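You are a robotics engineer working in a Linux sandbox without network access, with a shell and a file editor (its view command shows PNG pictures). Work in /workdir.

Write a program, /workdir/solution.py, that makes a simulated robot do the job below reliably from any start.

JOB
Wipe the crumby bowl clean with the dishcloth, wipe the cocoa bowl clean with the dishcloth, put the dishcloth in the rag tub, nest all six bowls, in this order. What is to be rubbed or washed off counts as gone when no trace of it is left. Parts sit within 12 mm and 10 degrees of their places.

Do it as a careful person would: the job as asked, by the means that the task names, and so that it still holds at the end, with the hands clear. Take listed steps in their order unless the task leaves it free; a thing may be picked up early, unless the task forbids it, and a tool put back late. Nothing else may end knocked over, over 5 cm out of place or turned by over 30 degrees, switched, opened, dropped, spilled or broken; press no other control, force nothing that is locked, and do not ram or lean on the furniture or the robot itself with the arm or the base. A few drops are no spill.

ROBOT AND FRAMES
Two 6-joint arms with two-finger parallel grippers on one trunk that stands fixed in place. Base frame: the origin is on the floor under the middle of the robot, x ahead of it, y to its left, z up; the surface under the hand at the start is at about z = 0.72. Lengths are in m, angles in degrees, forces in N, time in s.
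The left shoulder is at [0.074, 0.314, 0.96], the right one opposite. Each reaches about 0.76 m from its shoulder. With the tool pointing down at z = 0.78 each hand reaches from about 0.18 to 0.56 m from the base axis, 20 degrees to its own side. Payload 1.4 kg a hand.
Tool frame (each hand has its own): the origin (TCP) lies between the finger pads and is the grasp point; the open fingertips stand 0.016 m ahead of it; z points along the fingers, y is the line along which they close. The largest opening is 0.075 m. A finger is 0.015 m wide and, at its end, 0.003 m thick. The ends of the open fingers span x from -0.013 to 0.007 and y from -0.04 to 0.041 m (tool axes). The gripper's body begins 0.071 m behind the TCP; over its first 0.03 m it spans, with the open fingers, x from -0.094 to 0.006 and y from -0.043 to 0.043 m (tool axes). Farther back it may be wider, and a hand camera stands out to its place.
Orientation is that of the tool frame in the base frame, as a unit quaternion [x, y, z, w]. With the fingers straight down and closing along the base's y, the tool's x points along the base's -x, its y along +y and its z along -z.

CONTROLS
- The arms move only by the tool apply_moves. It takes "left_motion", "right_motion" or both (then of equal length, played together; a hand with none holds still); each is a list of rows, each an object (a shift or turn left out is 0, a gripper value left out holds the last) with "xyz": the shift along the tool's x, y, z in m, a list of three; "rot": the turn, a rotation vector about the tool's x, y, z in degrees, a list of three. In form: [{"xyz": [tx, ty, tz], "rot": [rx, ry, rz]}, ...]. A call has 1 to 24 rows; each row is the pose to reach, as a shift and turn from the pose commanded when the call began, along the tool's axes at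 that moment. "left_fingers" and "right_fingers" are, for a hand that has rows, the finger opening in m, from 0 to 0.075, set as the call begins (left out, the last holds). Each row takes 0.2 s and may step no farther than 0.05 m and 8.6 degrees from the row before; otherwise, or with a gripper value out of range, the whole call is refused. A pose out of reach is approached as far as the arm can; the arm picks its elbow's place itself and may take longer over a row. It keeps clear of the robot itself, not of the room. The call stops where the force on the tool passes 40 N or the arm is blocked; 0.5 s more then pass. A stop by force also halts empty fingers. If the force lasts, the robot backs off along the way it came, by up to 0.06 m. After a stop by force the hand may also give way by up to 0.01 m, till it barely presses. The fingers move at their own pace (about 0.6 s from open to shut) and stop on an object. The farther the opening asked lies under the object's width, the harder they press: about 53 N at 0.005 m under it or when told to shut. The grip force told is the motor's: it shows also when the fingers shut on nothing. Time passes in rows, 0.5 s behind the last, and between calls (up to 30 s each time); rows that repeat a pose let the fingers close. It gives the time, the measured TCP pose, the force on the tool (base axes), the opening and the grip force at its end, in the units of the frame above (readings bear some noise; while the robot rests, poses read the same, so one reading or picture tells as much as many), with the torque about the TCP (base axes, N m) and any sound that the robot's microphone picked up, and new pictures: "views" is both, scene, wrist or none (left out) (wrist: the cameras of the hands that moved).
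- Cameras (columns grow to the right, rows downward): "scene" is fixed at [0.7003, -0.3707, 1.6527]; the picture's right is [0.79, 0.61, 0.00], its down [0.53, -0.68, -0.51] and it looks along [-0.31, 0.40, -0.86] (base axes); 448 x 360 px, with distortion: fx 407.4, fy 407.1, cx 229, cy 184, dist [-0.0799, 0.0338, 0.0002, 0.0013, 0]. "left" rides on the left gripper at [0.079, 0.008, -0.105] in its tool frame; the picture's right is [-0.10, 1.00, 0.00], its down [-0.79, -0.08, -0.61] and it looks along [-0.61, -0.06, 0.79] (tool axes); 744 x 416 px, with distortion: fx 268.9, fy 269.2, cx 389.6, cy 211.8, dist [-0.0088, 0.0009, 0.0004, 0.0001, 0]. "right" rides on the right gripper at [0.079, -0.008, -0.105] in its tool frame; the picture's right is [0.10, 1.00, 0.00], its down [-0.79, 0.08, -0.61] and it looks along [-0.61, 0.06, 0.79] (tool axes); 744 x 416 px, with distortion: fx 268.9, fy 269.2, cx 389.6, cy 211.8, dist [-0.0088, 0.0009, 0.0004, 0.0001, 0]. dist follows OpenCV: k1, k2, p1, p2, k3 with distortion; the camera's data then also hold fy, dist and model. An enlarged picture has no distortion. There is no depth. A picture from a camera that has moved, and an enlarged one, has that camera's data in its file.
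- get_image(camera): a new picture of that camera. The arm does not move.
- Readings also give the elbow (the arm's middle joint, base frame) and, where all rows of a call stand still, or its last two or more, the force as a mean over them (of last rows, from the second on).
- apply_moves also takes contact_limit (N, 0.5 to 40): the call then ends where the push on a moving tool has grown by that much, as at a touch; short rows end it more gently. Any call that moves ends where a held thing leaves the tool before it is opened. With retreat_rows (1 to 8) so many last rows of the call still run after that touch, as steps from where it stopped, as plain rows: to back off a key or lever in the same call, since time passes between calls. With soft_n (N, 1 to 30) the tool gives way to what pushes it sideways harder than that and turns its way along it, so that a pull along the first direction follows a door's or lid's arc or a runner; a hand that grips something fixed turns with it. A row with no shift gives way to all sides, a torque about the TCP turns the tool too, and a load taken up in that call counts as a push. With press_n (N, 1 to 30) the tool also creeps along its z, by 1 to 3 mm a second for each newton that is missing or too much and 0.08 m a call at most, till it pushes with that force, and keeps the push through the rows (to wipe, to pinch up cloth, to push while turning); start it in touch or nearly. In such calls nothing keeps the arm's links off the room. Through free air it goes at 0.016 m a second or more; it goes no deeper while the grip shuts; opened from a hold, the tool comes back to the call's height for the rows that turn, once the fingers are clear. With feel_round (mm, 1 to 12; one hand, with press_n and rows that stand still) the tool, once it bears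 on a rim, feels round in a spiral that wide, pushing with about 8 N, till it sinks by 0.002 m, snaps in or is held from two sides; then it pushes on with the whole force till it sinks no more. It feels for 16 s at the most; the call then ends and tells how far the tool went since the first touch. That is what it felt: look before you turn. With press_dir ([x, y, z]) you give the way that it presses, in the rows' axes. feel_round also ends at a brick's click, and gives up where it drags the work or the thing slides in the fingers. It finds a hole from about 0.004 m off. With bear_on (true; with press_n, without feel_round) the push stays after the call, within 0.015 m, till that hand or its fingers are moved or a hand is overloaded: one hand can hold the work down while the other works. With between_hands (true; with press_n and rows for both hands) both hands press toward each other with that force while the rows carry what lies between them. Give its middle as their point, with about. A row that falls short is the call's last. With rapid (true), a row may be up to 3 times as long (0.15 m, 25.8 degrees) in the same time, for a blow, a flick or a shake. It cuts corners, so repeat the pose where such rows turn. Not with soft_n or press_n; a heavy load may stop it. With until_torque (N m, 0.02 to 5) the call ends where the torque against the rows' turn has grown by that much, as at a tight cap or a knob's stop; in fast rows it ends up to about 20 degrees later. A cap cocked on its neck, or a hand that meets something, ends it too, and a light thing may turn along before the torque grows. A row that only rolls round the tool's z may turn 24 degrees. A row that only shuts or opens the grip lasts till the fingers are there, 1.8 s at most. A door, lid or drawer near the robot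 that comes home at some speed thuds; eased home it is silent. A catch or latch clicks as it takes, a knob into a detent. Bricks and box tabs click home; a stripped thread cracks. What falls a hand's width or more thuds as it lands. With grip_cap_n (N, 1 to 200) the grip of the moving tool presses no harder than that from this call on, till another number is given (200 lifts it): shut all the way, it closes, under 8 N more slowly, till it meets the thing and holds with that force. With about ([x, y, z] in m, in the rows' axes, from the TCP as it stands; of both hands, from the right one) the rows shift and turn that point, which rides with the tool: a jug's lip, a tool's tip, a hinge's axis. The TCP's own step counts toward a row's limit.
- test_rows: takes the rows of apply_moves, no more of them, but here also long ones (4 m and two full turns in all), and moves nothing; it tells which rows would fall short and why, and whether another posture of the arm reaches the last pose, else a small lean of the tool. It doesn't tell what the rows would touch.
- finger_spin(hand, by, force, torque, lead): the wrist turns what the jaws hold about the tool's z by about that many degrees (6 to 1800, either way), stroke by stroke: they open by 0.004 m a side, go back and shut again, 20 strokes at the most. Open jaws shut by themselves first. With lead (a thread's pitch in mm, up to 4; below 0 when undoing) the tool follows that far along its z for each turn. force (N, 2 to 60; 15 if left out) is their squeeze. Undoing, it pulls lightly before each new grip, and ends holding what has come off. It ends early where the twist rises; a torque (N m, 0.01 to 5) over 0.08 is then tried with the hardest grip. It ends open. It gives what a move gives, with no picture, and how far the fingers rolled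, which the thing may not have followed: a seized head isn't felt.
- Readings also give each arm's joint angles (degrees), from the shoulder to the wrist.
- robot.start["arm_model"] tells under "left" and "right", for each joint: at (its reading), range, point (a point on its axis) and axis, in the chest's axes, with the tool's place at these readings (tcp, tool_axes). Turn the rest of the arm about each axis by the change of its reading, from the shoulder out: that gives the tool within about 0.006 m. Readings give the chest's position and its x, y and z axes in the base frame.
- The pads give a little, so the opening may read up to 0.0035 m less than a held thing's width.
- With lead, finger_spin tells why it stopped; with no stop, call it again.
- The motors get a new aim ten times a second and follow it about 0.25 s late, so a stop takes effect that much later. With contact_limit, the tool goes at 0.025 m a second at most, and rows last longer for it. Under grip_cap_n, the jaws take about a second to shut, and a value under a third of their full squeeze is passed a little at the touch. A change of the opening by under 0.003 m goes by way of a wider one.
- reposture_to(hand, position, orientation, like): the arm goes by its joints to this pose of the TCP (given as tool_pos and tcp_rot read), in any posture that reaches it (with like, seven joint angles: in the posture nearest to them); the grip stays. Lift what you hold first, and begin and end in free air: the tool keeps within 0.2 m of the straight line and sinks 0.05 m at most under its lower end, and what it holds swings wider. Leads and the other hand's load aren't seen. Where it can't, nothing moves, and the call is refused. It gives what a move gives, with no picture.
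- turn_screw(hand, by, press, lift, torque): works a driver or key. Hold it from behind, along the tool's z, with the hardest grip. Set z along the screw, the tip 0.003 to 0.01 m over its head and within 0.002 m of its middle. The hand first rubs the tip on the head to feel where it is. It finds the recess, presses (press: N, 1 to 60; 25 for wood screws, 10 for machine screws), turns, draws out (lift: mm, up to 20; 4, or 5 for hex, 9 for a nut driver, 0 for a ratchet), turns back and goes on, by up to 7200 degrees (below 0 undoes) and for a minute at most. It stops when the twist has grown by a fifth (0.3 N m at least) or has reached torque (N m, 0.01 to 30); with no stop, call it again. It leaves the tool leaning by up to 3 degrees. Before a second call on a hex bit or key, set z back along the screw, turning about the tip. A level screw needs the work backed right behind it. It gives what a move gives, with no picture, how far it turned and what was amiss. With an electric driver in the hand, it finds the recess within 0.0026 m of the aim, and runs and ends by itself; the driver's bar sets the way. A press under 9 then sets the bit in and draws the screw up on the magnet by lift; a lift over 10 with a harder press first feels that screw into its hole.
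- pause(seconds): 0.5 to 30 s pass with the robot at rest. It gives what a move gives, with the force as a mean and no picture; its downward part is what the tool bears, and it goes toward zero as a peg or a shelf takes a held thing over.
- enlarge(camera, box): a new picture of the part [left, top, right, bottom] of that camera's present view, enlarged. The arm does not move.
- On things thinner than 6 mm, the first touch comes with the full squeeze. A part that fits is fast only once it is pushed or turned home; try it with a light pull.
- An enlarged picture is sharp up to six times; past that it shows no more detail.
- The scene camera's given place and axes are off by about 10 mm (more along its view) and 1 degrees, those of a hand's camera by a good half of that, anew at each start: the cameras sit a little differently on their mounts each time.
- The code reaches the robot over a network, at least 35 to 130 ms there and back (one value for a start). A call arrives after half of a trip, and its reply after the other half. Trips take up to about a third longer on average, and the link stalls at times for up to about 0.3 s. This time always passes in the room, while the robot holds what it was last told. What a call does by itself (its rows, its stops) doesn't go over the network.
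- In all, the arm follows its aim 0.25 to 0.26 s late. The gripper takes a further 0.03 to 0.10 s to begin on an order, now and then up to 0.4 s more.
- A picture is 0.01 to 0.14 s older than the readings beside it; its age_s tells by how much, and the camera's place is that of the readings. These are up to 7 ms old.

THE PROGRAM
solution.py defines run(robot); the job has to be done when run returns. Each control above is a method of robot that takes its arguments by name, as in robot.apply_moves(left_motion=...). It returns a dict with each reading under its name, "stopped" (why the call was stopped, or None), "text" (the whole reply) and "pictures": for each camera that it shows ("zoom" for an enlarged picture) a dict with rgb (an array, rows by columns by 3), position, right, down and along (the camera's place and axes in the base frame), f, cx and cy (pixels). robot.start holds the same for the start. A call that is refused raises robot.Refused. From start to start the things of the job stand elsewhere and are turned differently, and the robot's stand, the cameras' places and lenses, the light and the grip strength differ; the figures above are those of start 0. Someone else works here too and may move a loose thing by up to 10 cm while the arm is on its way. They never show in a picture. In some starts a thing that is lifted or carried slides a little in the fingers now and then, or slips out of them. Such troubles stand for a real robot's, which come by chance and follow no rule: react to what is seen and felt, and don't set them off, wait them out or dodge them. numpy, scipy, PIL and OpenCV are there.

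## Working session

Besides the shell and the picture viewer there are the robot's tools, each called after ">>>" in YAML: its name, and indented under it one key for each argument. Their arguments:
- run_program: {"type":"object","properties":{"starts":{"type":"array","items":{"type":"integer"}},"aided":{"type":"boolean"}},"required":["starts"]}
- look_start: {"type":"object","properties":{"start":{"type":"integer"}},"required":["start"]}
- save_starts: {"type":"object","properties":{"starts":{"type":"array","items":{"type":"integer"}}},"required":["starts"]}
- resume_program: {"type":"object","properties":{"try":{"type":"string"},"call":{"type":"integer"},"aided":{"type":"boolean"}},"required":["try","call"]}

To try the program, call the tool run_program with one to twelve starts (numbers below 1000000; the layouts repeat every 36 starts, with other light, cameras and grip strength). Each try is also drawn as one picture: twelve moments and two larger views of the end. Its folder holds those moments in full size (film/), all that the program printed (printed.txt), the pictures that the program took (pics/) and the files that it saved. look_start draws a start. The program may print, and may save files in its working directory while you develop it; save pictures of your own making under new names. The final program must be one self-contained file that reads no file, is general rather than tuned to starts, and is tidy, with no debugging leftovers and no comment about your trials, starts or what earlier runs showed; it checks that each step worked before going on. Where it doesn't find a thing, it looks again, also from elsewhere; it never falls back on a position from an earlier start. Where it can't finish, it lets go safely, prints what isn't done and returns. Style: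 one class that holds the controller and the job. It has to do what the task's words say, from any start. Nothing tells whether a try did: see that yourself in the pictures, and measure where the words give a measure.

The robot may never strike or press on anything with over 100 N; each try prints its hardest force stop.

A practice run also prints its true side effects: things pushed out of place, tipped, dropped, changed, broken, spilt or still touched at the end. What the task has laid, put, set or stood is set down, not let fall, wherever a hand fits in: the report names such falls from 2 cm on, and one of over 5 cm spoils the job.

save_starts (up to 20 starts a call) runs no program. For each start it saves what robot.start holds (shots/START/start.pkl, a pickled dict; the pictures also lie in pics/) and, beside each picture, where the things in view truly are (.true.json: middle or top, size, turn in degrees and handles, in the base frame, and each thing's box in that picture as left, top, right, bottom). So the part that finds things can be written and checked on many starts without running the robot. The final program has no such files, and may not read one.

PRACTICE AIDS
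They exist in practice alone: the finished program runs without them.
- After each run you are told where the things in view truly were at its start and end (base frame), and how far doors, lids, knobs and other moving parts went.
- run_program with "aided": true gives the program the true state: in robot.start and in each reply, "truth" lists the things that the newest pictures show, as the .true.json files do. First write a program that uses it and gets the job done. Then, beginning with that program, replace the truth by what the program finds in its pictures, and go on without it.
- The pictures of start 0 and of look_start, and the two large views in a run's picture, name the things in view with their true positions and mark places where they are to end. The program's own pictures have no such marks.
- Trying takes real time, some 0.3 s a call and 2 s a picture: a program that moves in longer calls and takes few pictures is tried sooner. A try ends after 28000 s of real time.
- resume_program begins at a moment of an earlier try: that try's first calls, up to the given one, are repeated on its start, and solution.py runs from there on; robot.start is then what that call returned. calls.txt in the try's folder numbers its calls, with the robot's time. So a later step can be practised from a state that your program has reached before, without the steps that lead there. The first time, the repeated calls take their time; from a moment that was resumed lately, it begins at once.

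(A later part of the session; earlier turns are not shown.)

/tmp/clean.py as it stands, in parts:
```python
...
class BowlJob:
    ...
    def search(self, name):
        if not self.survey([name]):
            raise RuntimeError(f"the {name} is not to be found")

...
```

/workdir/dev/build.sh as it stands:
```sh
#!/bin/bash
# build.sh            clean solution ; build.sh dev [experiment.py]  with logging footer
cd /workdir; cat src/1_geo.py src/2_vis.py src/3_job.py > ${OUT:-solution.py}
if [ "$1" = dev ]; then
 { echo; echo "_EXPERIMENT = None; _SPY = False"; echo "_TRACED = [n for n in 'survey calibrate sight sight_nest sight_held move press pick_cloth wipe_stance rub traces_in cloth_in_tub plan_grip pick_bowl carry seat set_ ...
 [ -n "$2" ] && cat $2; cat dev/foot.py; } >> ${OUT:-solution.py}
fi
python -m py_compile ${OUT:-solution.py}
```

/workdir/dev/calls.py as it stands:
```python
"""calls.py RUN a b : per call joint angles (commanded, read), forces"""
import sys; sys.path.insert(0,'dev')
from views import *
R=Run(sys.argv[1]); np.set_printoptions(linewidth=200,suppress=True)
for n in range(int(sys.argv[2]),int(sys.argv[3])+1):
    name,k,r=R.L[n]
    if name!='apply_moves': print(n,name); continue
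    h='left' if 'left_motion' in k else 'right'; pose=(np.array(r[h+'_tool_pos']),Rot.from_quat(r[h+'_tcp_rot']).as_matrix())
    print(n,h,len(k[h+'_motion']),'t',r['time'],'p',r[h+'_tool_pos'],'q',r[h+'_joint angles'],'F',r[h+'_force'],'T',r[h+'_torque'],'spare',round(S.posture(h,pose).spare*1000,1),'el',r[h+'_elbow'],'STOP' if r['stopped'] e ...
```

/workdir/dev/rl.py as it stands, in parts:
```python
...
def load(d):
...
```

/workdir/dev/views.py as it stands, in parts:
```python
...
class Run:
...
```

View /workdir/dev/a.png

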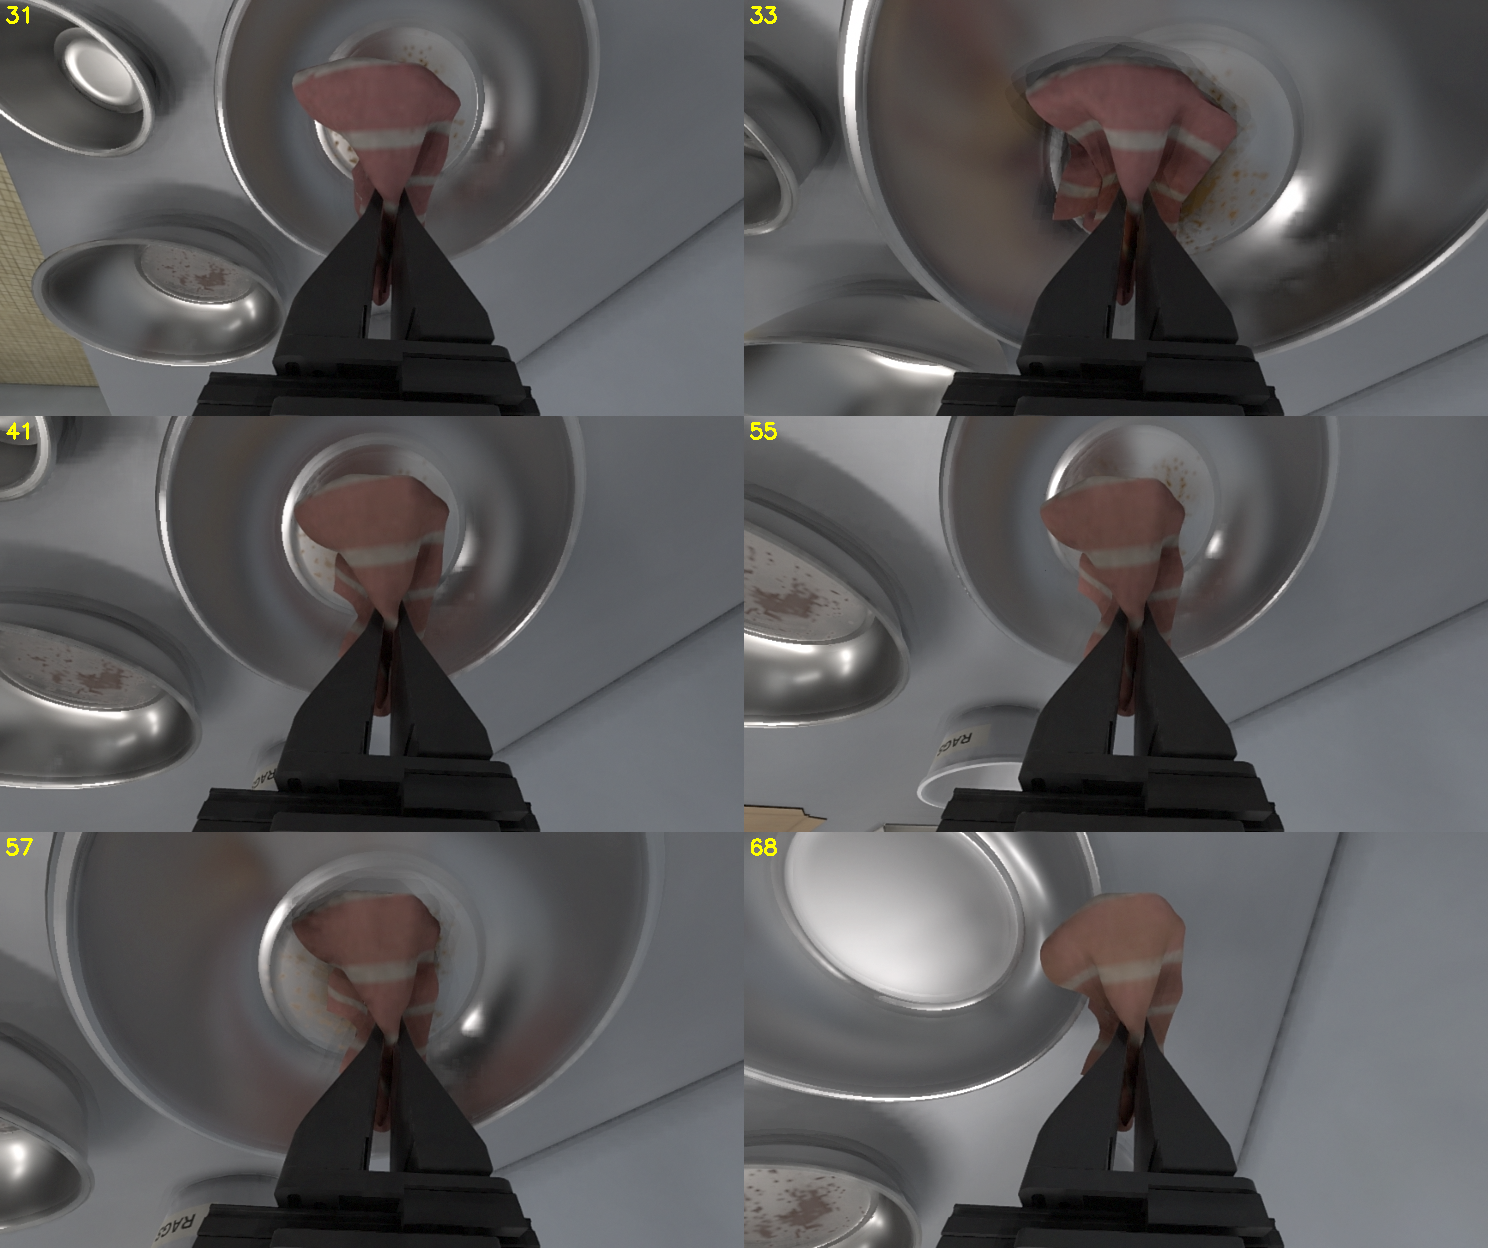

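```bash
cd /workdir && export OMP_NUM_THREADS=1; python dev/calls.py 022_start156 34 39;  python dev/calls.py 022_start152 179 191; python dev/rl.py 022_start152 2 181 183 187 189; cp dev/a.png dev/b.png; sed -n 35,40p runs/022_start156/calls.txt | cut -c1-200; python - <<'E'
import sys; sys.path.insert(0,'/workdir/dev')
from views import *
R=Run('022_start156')
print(R.L[38][2]['text'][:1200])
print([ (np.round(r['xyz'],3).tolist(), np.round(r['rot'],1).tolist()) for r in R.L[38][1]['right_motion']][-6:])
E
```

```text
34 right 2 t 91.1 p [0.4674, 0.0743, 0.8002] q [37.8, 59.0, 0.0, 59.5, 48.4, 89.0, 99.4] F [-0.2, 0.7, 1.5] T [-0.05, 0.07, -0.08] spare 40.4 el [0.2555, -0.1519, 1.0953]  {}
35 get_image
36 right 3 t 92.6 p [0.4677, 0.0769, 0.7416] q [38.0, 64.4, 0.0, 63.2, 38.5, 89.0, 99.4] F [3.7, 3.1, -0.5] T [-0.07, 0.15, 0.0] spare 47.4 el [0.2648, -0.1429, 1.0729]  {}
37 right 4 t 94.2 p [0.4697, 0.0772, 0.7361] q [37.8, 65.1, 0.0, 63.2, 37.4, 89.0, 99.4] F [-5.5, -4.1, 4.8] T [-0.26, 0.02, -0.13] spare 47.3 el [0.2658, -0.1391, 1.0696]  {}
38 right 24 t 99.5 p [0.4875, 0.1082, 0.7276] q [38.7, 68.1, 0.0, 62.4, 26.8, 87.1, 100.1] F [-3.4, -0.6, 7.3] T [0.02, -0.12, -0.05] spare 45.7 el [0.2662, -0.1331, 1.058]  {}
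39 right 16 t 103.8 p [0.4116, -0.3088, 0.8854] q [-4.9, 27.0, 0.0, 92.2, 67.4, 97.6, 85.3] F [-1.9, 0.7, -2.3] T [0.07, -0.15, -0.04] spare 116.4 el [0.1989, -0.3131, 1.1956]  {}
179 left 13 t 296.1 p [0.5875, 0.1699, 0.8844] q [12.6, 52.1, 0.0, 52.1, 50.5, 86.0, -0.2] F [-7.0, 1.0, -1.5] T [0.05, 0.04, 0.13] spare 28.8 el [0.284, 0.2494, 1.1212]  {}
180 left 13 t 299.3 p [0.7021, 0.2656, 0.8532] q [5.3, 57.1, 0.0, 61.1, 23.2, 83.5, -97.7] F [-4.3, 0.4, 1.9] T [-0.01, 0.02, 0.09] spare 43.4 el [0.3009, 0.2765, 1.1037]  {}
181 get_image
182 left 3 t 300.8 p [0.7133, 0.2773, 0.7879] q [4.2, 66.0, 0.0, 59.3, 16.0, 83.9, -98.7] F [1.0, 0.1, 0.4] T [-0.01, 0.12, 0.02] spare 40.2 el [0.3228, 0.2802, 1.0681]  {}
183 get_image
184 left 2 t 302.7 p [0.7025, 0.2778, 0.8429] q [4.3, 57.7, 0.0, 62.6, 21.1, 84.0, -98.7] F [4.6, -0.8, -3.1] T [-0.07, -0.07, -0.02] spare 46.1 el [0.3035, 0.2839, 1.0978]  {}
185 left 14 t 306.4 p [0.7059, 0.2329, 0.8499] q [5.9, 69.5, 0.0, 33.3, 34.7, 90.1, 1.2] F [1.8, -0.7, -0.7] T [-0.01, 0.01, -0.12] spare 7.6 el [0.3292, 0.2743, 1.0518]  {}
186 left 13 t 309.5 p [0.7074, 0.1917, 0.8471] q [6.9, 57.8, 0.0, 65.2, 12.2, 95.0, 94.4] F [1.3, 1.3, -1.6] T [-0.01, 0.0, -0.09] spare 51.0 el [0.3027, 0.2714, 1.1048]  {}
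187 get_image
188 left 3 t 311.1 p [0.7275, 0.1614, 0.7891] q [9.9, 70.4, 0.0, 54.4, 9.9, 97.3, 96.4] F [-10.4, 2.8, 1.5] T [-0.02, 0.05, -0.05] spare 32.1 el [0.3244, 0.2542, 1.0484]  {}
189 get_image
190 left 4 t 312.9 p [0.7647, 0.1636, 0.7658] q [9.1, 91.6, 0.0, 17.8, 23.5, 96.8, 96.2] F [-4.9, 0.1, 2.4] T [0.03, -0.1, 0.06] spare 0.2 el [0.3397, 0.2564, 0.9546]  {}
191 left 4 t 314.2 p [0.7222, 0.1676, 0.8445] q [9.4, 62.3, 0.0, 57.9, 13.8, 97.3, 96.5] F [9.4, -1.5, -2.8] T [-0.03, -0.04, -0.01] spare 37.7 el [0.3105, 0.2592, 1.0837]  {}
35 91.1 s get_image
36 92.6 s apply_moves
37 94.2 s apply_moves
38 99.5 s apply_moves
39 103.8 s apply_moves
40 105.3 s apply_moves
time: 99.5
left_tool_pos: [0.2177, 0.3013, 0.9807]
left_tcp_rot: [0.0, 1.0, 0.004, -0.002]
left_force: [0.4, -1.7, 1.2]
left_torque: [0.03, -0.03, 0.03]
left_gripper_width: 0.0749
left_grip_force: 0.0
left_joint angles: [0.0, -15.3, 0.0, 117.7, 77.8, 90.5, 0.0]
left_elbow: [0.0108, 0.3003, 1.2163]
right_tool_pos: [0.4875, 0.1082, 0.7276]
right_tcp_rot: [0.496, 0.845, 0.192, 0.046]
right_force: [-3.4, -0.6, 7.3]
right_torque: [0.02, -0.12, -0.05]
right_gripper_width: 0.0064
right_grip_force: 23.6
right_joint angles: [38.7, 68.1, 0.0, 62.4, 26.8, 87.1, 100.1]
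right_elbow: [0.2662, -0.1331, 1.058]
right joints allow a turn about the tool's z of: [10.0, -90.0]
chest position: [-0.0001, 0.0, 0.9601]
chest axes: [[1.0, 0.0, 0.0001], [0.0, 1.0, 0.0], [-0.0001, 0.0, 1.0]]
[([0.009, 0.032, 0.009], [-4.2, 1.3, -0.2]), ([0.024, 0.014, 0.005], [-2.5, 0.8, -0.2]), ([0.023, -0.004, 0.001], [-0.2, 0.2, -0.2]), ([0.012, -0.012, -0.002], [1.3, -0.1, -0.2]), ([0.002, -0.009, -0.002], [1.2, -0.1, -0.2]), ([0.001, -0.002, -0.0], [0.4, 0.1, -0.2])]
```

View /workdir/dev/b.png

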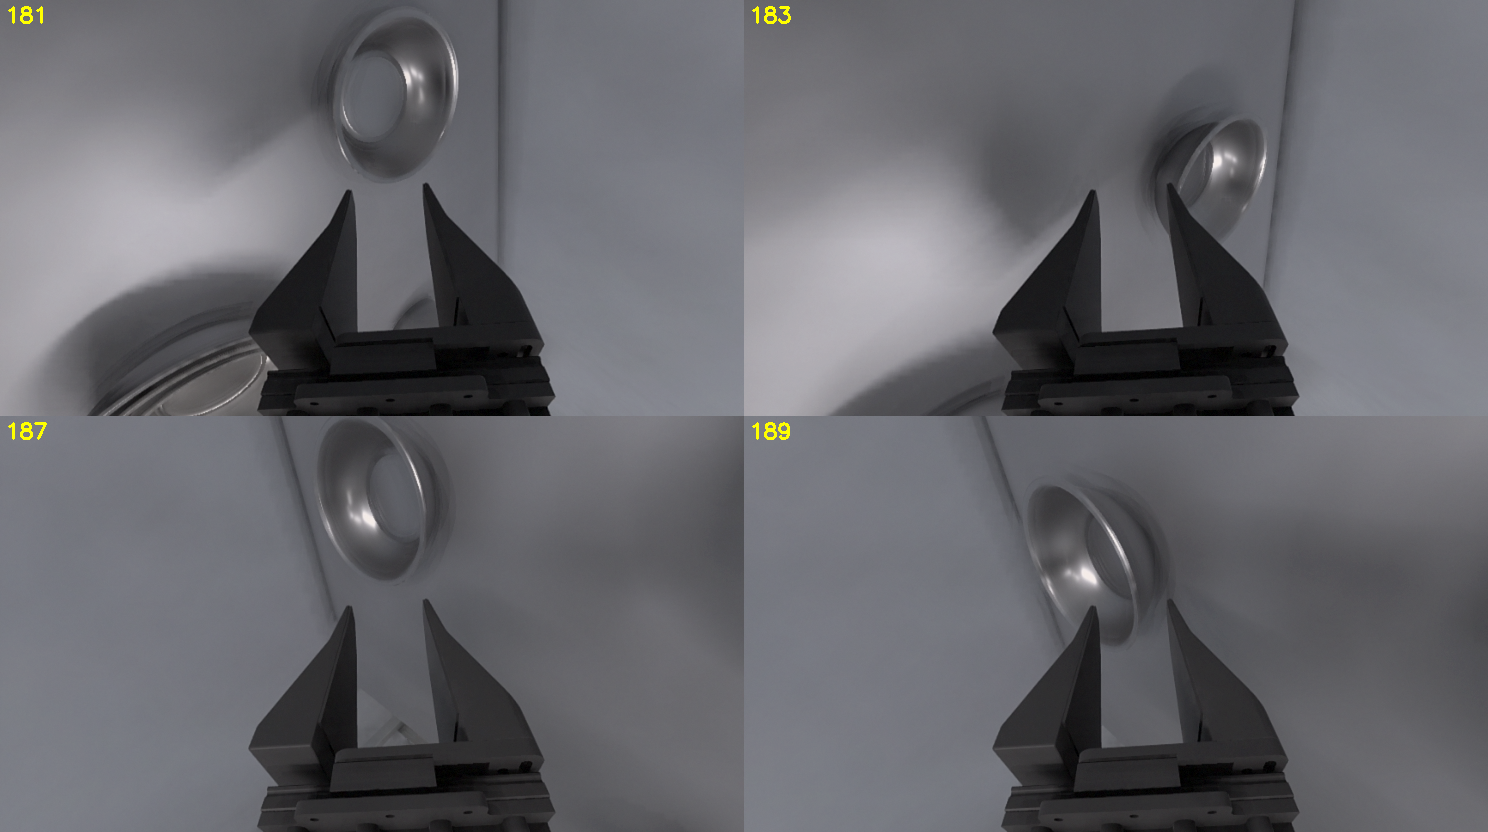

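```bash
cd /workdir && export OMP_NUM_THREADS=1; cat > dev/t_lean.py <<'E'
import sys,re,glob,numpy as np
FL=dict(crumby=30,cocoa=29,large=29,medium=25,small=21,tiny=19); BI=dict(crumby=32,cocoa=27,large=26,medium=24,small=21,tiny=18)
rows=[]
for d in sys.argv[1:]:
  for f in sorted(glob.glob(f'runs/{d}*/dbg.txt')):
    cur=None
    for l in open(f):
        m=re.search(r'plan_grip (\w+) .*-> \((\w+), (\S+), (\S+), (\S+)\)',l)
        if m: cur=(m[1],round(np.degrees(float(m[5]))-FL[m[1]]))
        m=re.search(r'sight_held .* p\[(.*?)\] a\[(.*?)\] w(\S+)',l)
        if m and cur:
            p=eval(m[1]); a=eval(m[2]); rows.append((cur[1],cur[0],20-p[2]-BI[cur[0]],abs(a[0])-FL[cur[0]],a[1],float(m[3]),f.split('/')[1])); cur=None
for e in sorted({r[0] for r in rows}):
    R=[r for r in rows if r[0]==e]; v=np.array([r[2] for r in R]); print('extra',e,len(R),'bite-nominal',v.mean().round(1),v.std().round(1),v.min().round(1))
    if e>=14: [print('   ',r[1],np.round(r[2:6],4).tolist(),r[6]) for r in R]
E
python dev/t_lean.py 016 017 019 020 021 022; cat dev/x_grip.py dev/x_nest.py
```

```text
extra 0 285 bite-nominal 0.0 2.2 -9.1
extra 7 2 bite-nominal 0.6 1.2 -0.6
extra 14 1 bite-nominal 1.1 0.0 1.1
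    medium [1.1, 1.3, -0.9, 0.0066] 017_start80
extra 20 2 bite-nominal 1.2 0.1 1.2
    medium [1.2, 4.2, 0.9, 0.0064] 017_start74
    medium [1.3, 4.1, 1.7, 0.0064] 021_start146
def _grip(job):
    BITE.update({COCOA: 0.032, LARGE: 0.027, MEDIUM: 0.026})
    FLARE.update({COCOA: np.radians(37), LARGE: np.radians(35), MEDIUM: np.radians(28)})
    try:
        job.survey(VESSELS)
        for name in (COCOA, LARGE, MEDIUM):
            spot = job.place[name]
            hand = job.pick_bowl(name, spot) or job.pick_bowl(name, job.place[name])
            if not hand: continue
            base = job.pose(hand); spot = job.place[name]
            for k in range(8):
                d = UP * 0.065 + heading(k * 2.4) * 0.045 * (k < 7)
                job.go(hand, shifted(base, d), 0.025)
                if not job.holds(hand): break
                if not job.sight_held(hand, job.look(hand)): break
            if job.holds(hand):
                job.set_down(hand, job.holding_pose(job.pose(hand)[1], spot + UP * rim_height(name)))
            job.robot.get_image(camera='scene')
    except (RuntimeError, job.robot.Refused) as trouble:
        print('STOP', trouble)
_EXPERIMENT = _grip
def _nest(job):
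    try:
        job.survey(VESSELS + (CLOTH,))
        job.nest_bowls()
    except (RuntimeError, job.robot.Refused) as trouble:
        print('STOP', trouble)
    job.clear_hands()
_EXPERIMENT = _nest
_SPY = True
```

```bash
cd /workdir && export OMP_NUM_THREADS=1; cat > dev/t_dist.py <<'E'
"""jumps of true positions while not held"""
import sys,glob,pickle,re,os,numpy as np
RAD=dict(crumby=.1105,cocoa=.0955,large=.0815,medium=.0675,small=.0545,tiny=.0415,tub=.074)
for d in sys.argv[1:]:
  for f in sorted(glob.glob(f'runs/{d}*/log.pkl')):
    L=[]
    with open(f,'rb') as h:
        while True:
            try: L.append(pickle.load(h))
            except Exception: break
    last={}; dbg=open(os.path.dirname(f)+'/dbg.txt').read().split('\n')
    spans=[(int(m[1]),int(m[2]),m[3],m[4]) for l in dbg for m in [re.match(r'(\d+)-(\d+) t\d+ (transfer|rub|nudge|pick_cloth) (?:right |left )?(\w*)',l)] if m]
    for n,(name,k,r) in enumerate(L):
        for t in r.get('truth') or []:
            if 'centre' not in t: continue
            key='cloth' if 'cloth' in t['name'] else min(RAD,key=lambda q:abs(2*RAD[q]-t['size'][0])) if ('bowl' in t['name'] or 'tub' in t['name']) else None
            if not key: continue
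            c=np.array(t['centre'])
            if key in last:
                m,p=last[key]; dd=np.hypot(*(c-p)[:2])
                if dd>0.035 and abs(c[2]-p[2])<0.002 and abs(t.get('turn',0)-last[key+'t'])<1.1 and n-m<12 and key!='cloth' and c[2]<0.7585:
                    print(f.split('/')[1],key,m,n,p[:2],'->',c[:2],round(dd,3),[s[2:] for s in spans if s[0]<=n<=s[1]])
            last[key]=n,c; last[key+'t']=t.get('turn',0)
E
python dev/t_dist.py 016 017 019 020 021 022; sed -n 60,100p dev/fake.py
```

```text
016_start46 small 149 150 [0.277 0.472] -> [0.234 0.431] 0.059 [('transfer', 'small')]
017_start73 cocoa 67 68 [ 0.423 -0.229] -> [ 0.392 -0.282] 0.061 [('transfer', 'cocoa')]
017_start80 cocoa 128 129 [ 0.416 -0.116] -> [ 0.419 -0.202] 0.086 [('transfer', 'cocoa')]
017_start81 medium 133 134 [0.652 0.218] -> [0.67  0.284] 0.068 [('transfer', 'medium')]
017_start99 large 146 147 [0.42  0.322] -> [0.393 0.274] 0.055 [('transfer', 'large')]
019_start111 medium 111 112 [0.56 0.25] -> [0.51  0.208] 0.065 [('transfer', 'medium')]
019_start121 tub 70 71 [ 0.708 -0.324] -> [ 0.644 -0.345] 0.067 []
019_start124 large 91 92 [0.338 0.242] -> [0.289 0.268] 0.055 [('transfer', 'large')]
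019_start127 tiny 206 207 [ 0.289 -0.031] -> [ 0.287 -0.086] 0.055 [('transfer', 'tiny')]
020_start132 medium 192 193 [0.661 0.399] -> [0.71  0.431] 0.059 [('transfer', 'medium')]
021_start146 large 121 122 [0.445 0.186] -> [0.528 0.199] 0.084 [('transfer', 'large')]
022_start152 medium 181 182 [0.794 0.249] -> [0.808 0.196] 0.055 [('transfer', 'medium')]
022_start159 crumby 107 108 [0.448 0.088] -> [0.494 0.112] 0.052 [('transfer', 'large')]
022_start159 cocoa 107 108 [0.447 0.094] -> [0.498 0.116] 0.056 [('transfer', 'large')]
022_start159 crumby 113 114 [0.494 0.112] -> [0.529 0.14 ] 0.045 [('transfer', 'large')]
022_start159 cocoa 113 114 [0.498 0.116] -> [0.533 0.146] 0.046 [('transfer', 'large')]
022_start159 small 184 185 [0.305 0.496] -> [0.354 0.464] 0.059 [('transfer', 'small')]
    def nudge(s,n,seat):
        c=s.robot.calls; super().nudge(n,seat); s.robot.ev.append('nN'[n==S.CRUMBY] if s.robot.calls>c else 'NONE')
        if n==S.CRUMBY and s.robot.calls>c: s.robot.T[n]=s.robot.T[n]+0.8*seat
    def sight_held(s,*a): return True
    def set_down(s,h,seat):
        n=s.holding[h]; super().set_down(h,seat); s.robot.T[n]=s.place[n]+S.level(np.random.normal(size=2))*0.005
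        if S.apart(s.place[n],s.place[S.CRUMBY])>.03 or n==S.CRUMBY: s.robot.ev.append(f'{n[:4]}->{np.round(s.place[n][:2],2)}')
    def plan_grip(s,*a,**k):
        r=super().plan_grip(*a,**k); s.robot.ev.append(f'{r[0][0]}{np.degrees(r[3]):.0f}'); return r
    def wipe_stance(s,*a):
        r=super().wipe_stance(*a); s.st=r; return r
    def rub(s,h,n,st,t,wary): s.robot.ev.append(f'w{np.degrees(st[1]):.0f}'); return super().rub(h,n,st,t,wary)
    def tub_poses(s,h):
        r=super().tub_poses(h); s.tp=r; return r
    def traces_in(s,n,r):
        try: return super().traces_in(n,r)
        except TypeError: s.robot.ev.append('L'+s.lasthand[0]); return [],True
    def cloth_in_tub(s,h):
        s.look_at(h,S.TUB,0.02,0.075,distance=0.25); lo=s.tp[1]; s.robot.ev.append(f'tub{np.degrees(np.arccos(-lo[1][2,2])):.0f}/{(lo[0]+.016*lo[1][:,2])[2]-.72:.3f}'); s.place[S.CLOTH]=s.place[S.TUB]; return True
if __name__=='__main__':
    for n in map(int,sys.argv[1:] or range(36)):
        rb=Fake(n); j=Job(rb); rb.job=j; S.find_rims=lambda v,r,near,*a,**k:[NS(centre=near,score=.8)]; S.find_cloth=lambda v,*a:NS(centre=rb.T[S.CLOTH],whole=1,area=.01,yaw=0.1,edge=(1000*(rb.T[S.CLOTH]+.06*S.ring(8))[:,:2]).astype(np.float32)); t=time.process_time(); S.fit_rims=lambda v,r,g,*a:NS(centre=g[:3],tilt=g[3:],seen=.5,score=.8)
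        S.print=lambda m:rb.ev.append('' if m.startswith('All') else '<<'+m+'>>')
        j.run()
        print(n,f'cpu{time.process_time()-t:.0f} t{rb.t:.0f}/{rb.ct:.0f} n{rb.calls} p{rb.pics} free{rb.free:.1f}',rb.free_at[-40:] if rb.free<1 else '',f'gap{rb.gap*1000:.0f}',rb.gap_at[-40:] if rb.gap<0.002 else '',*rb.ev,flush=True)
```

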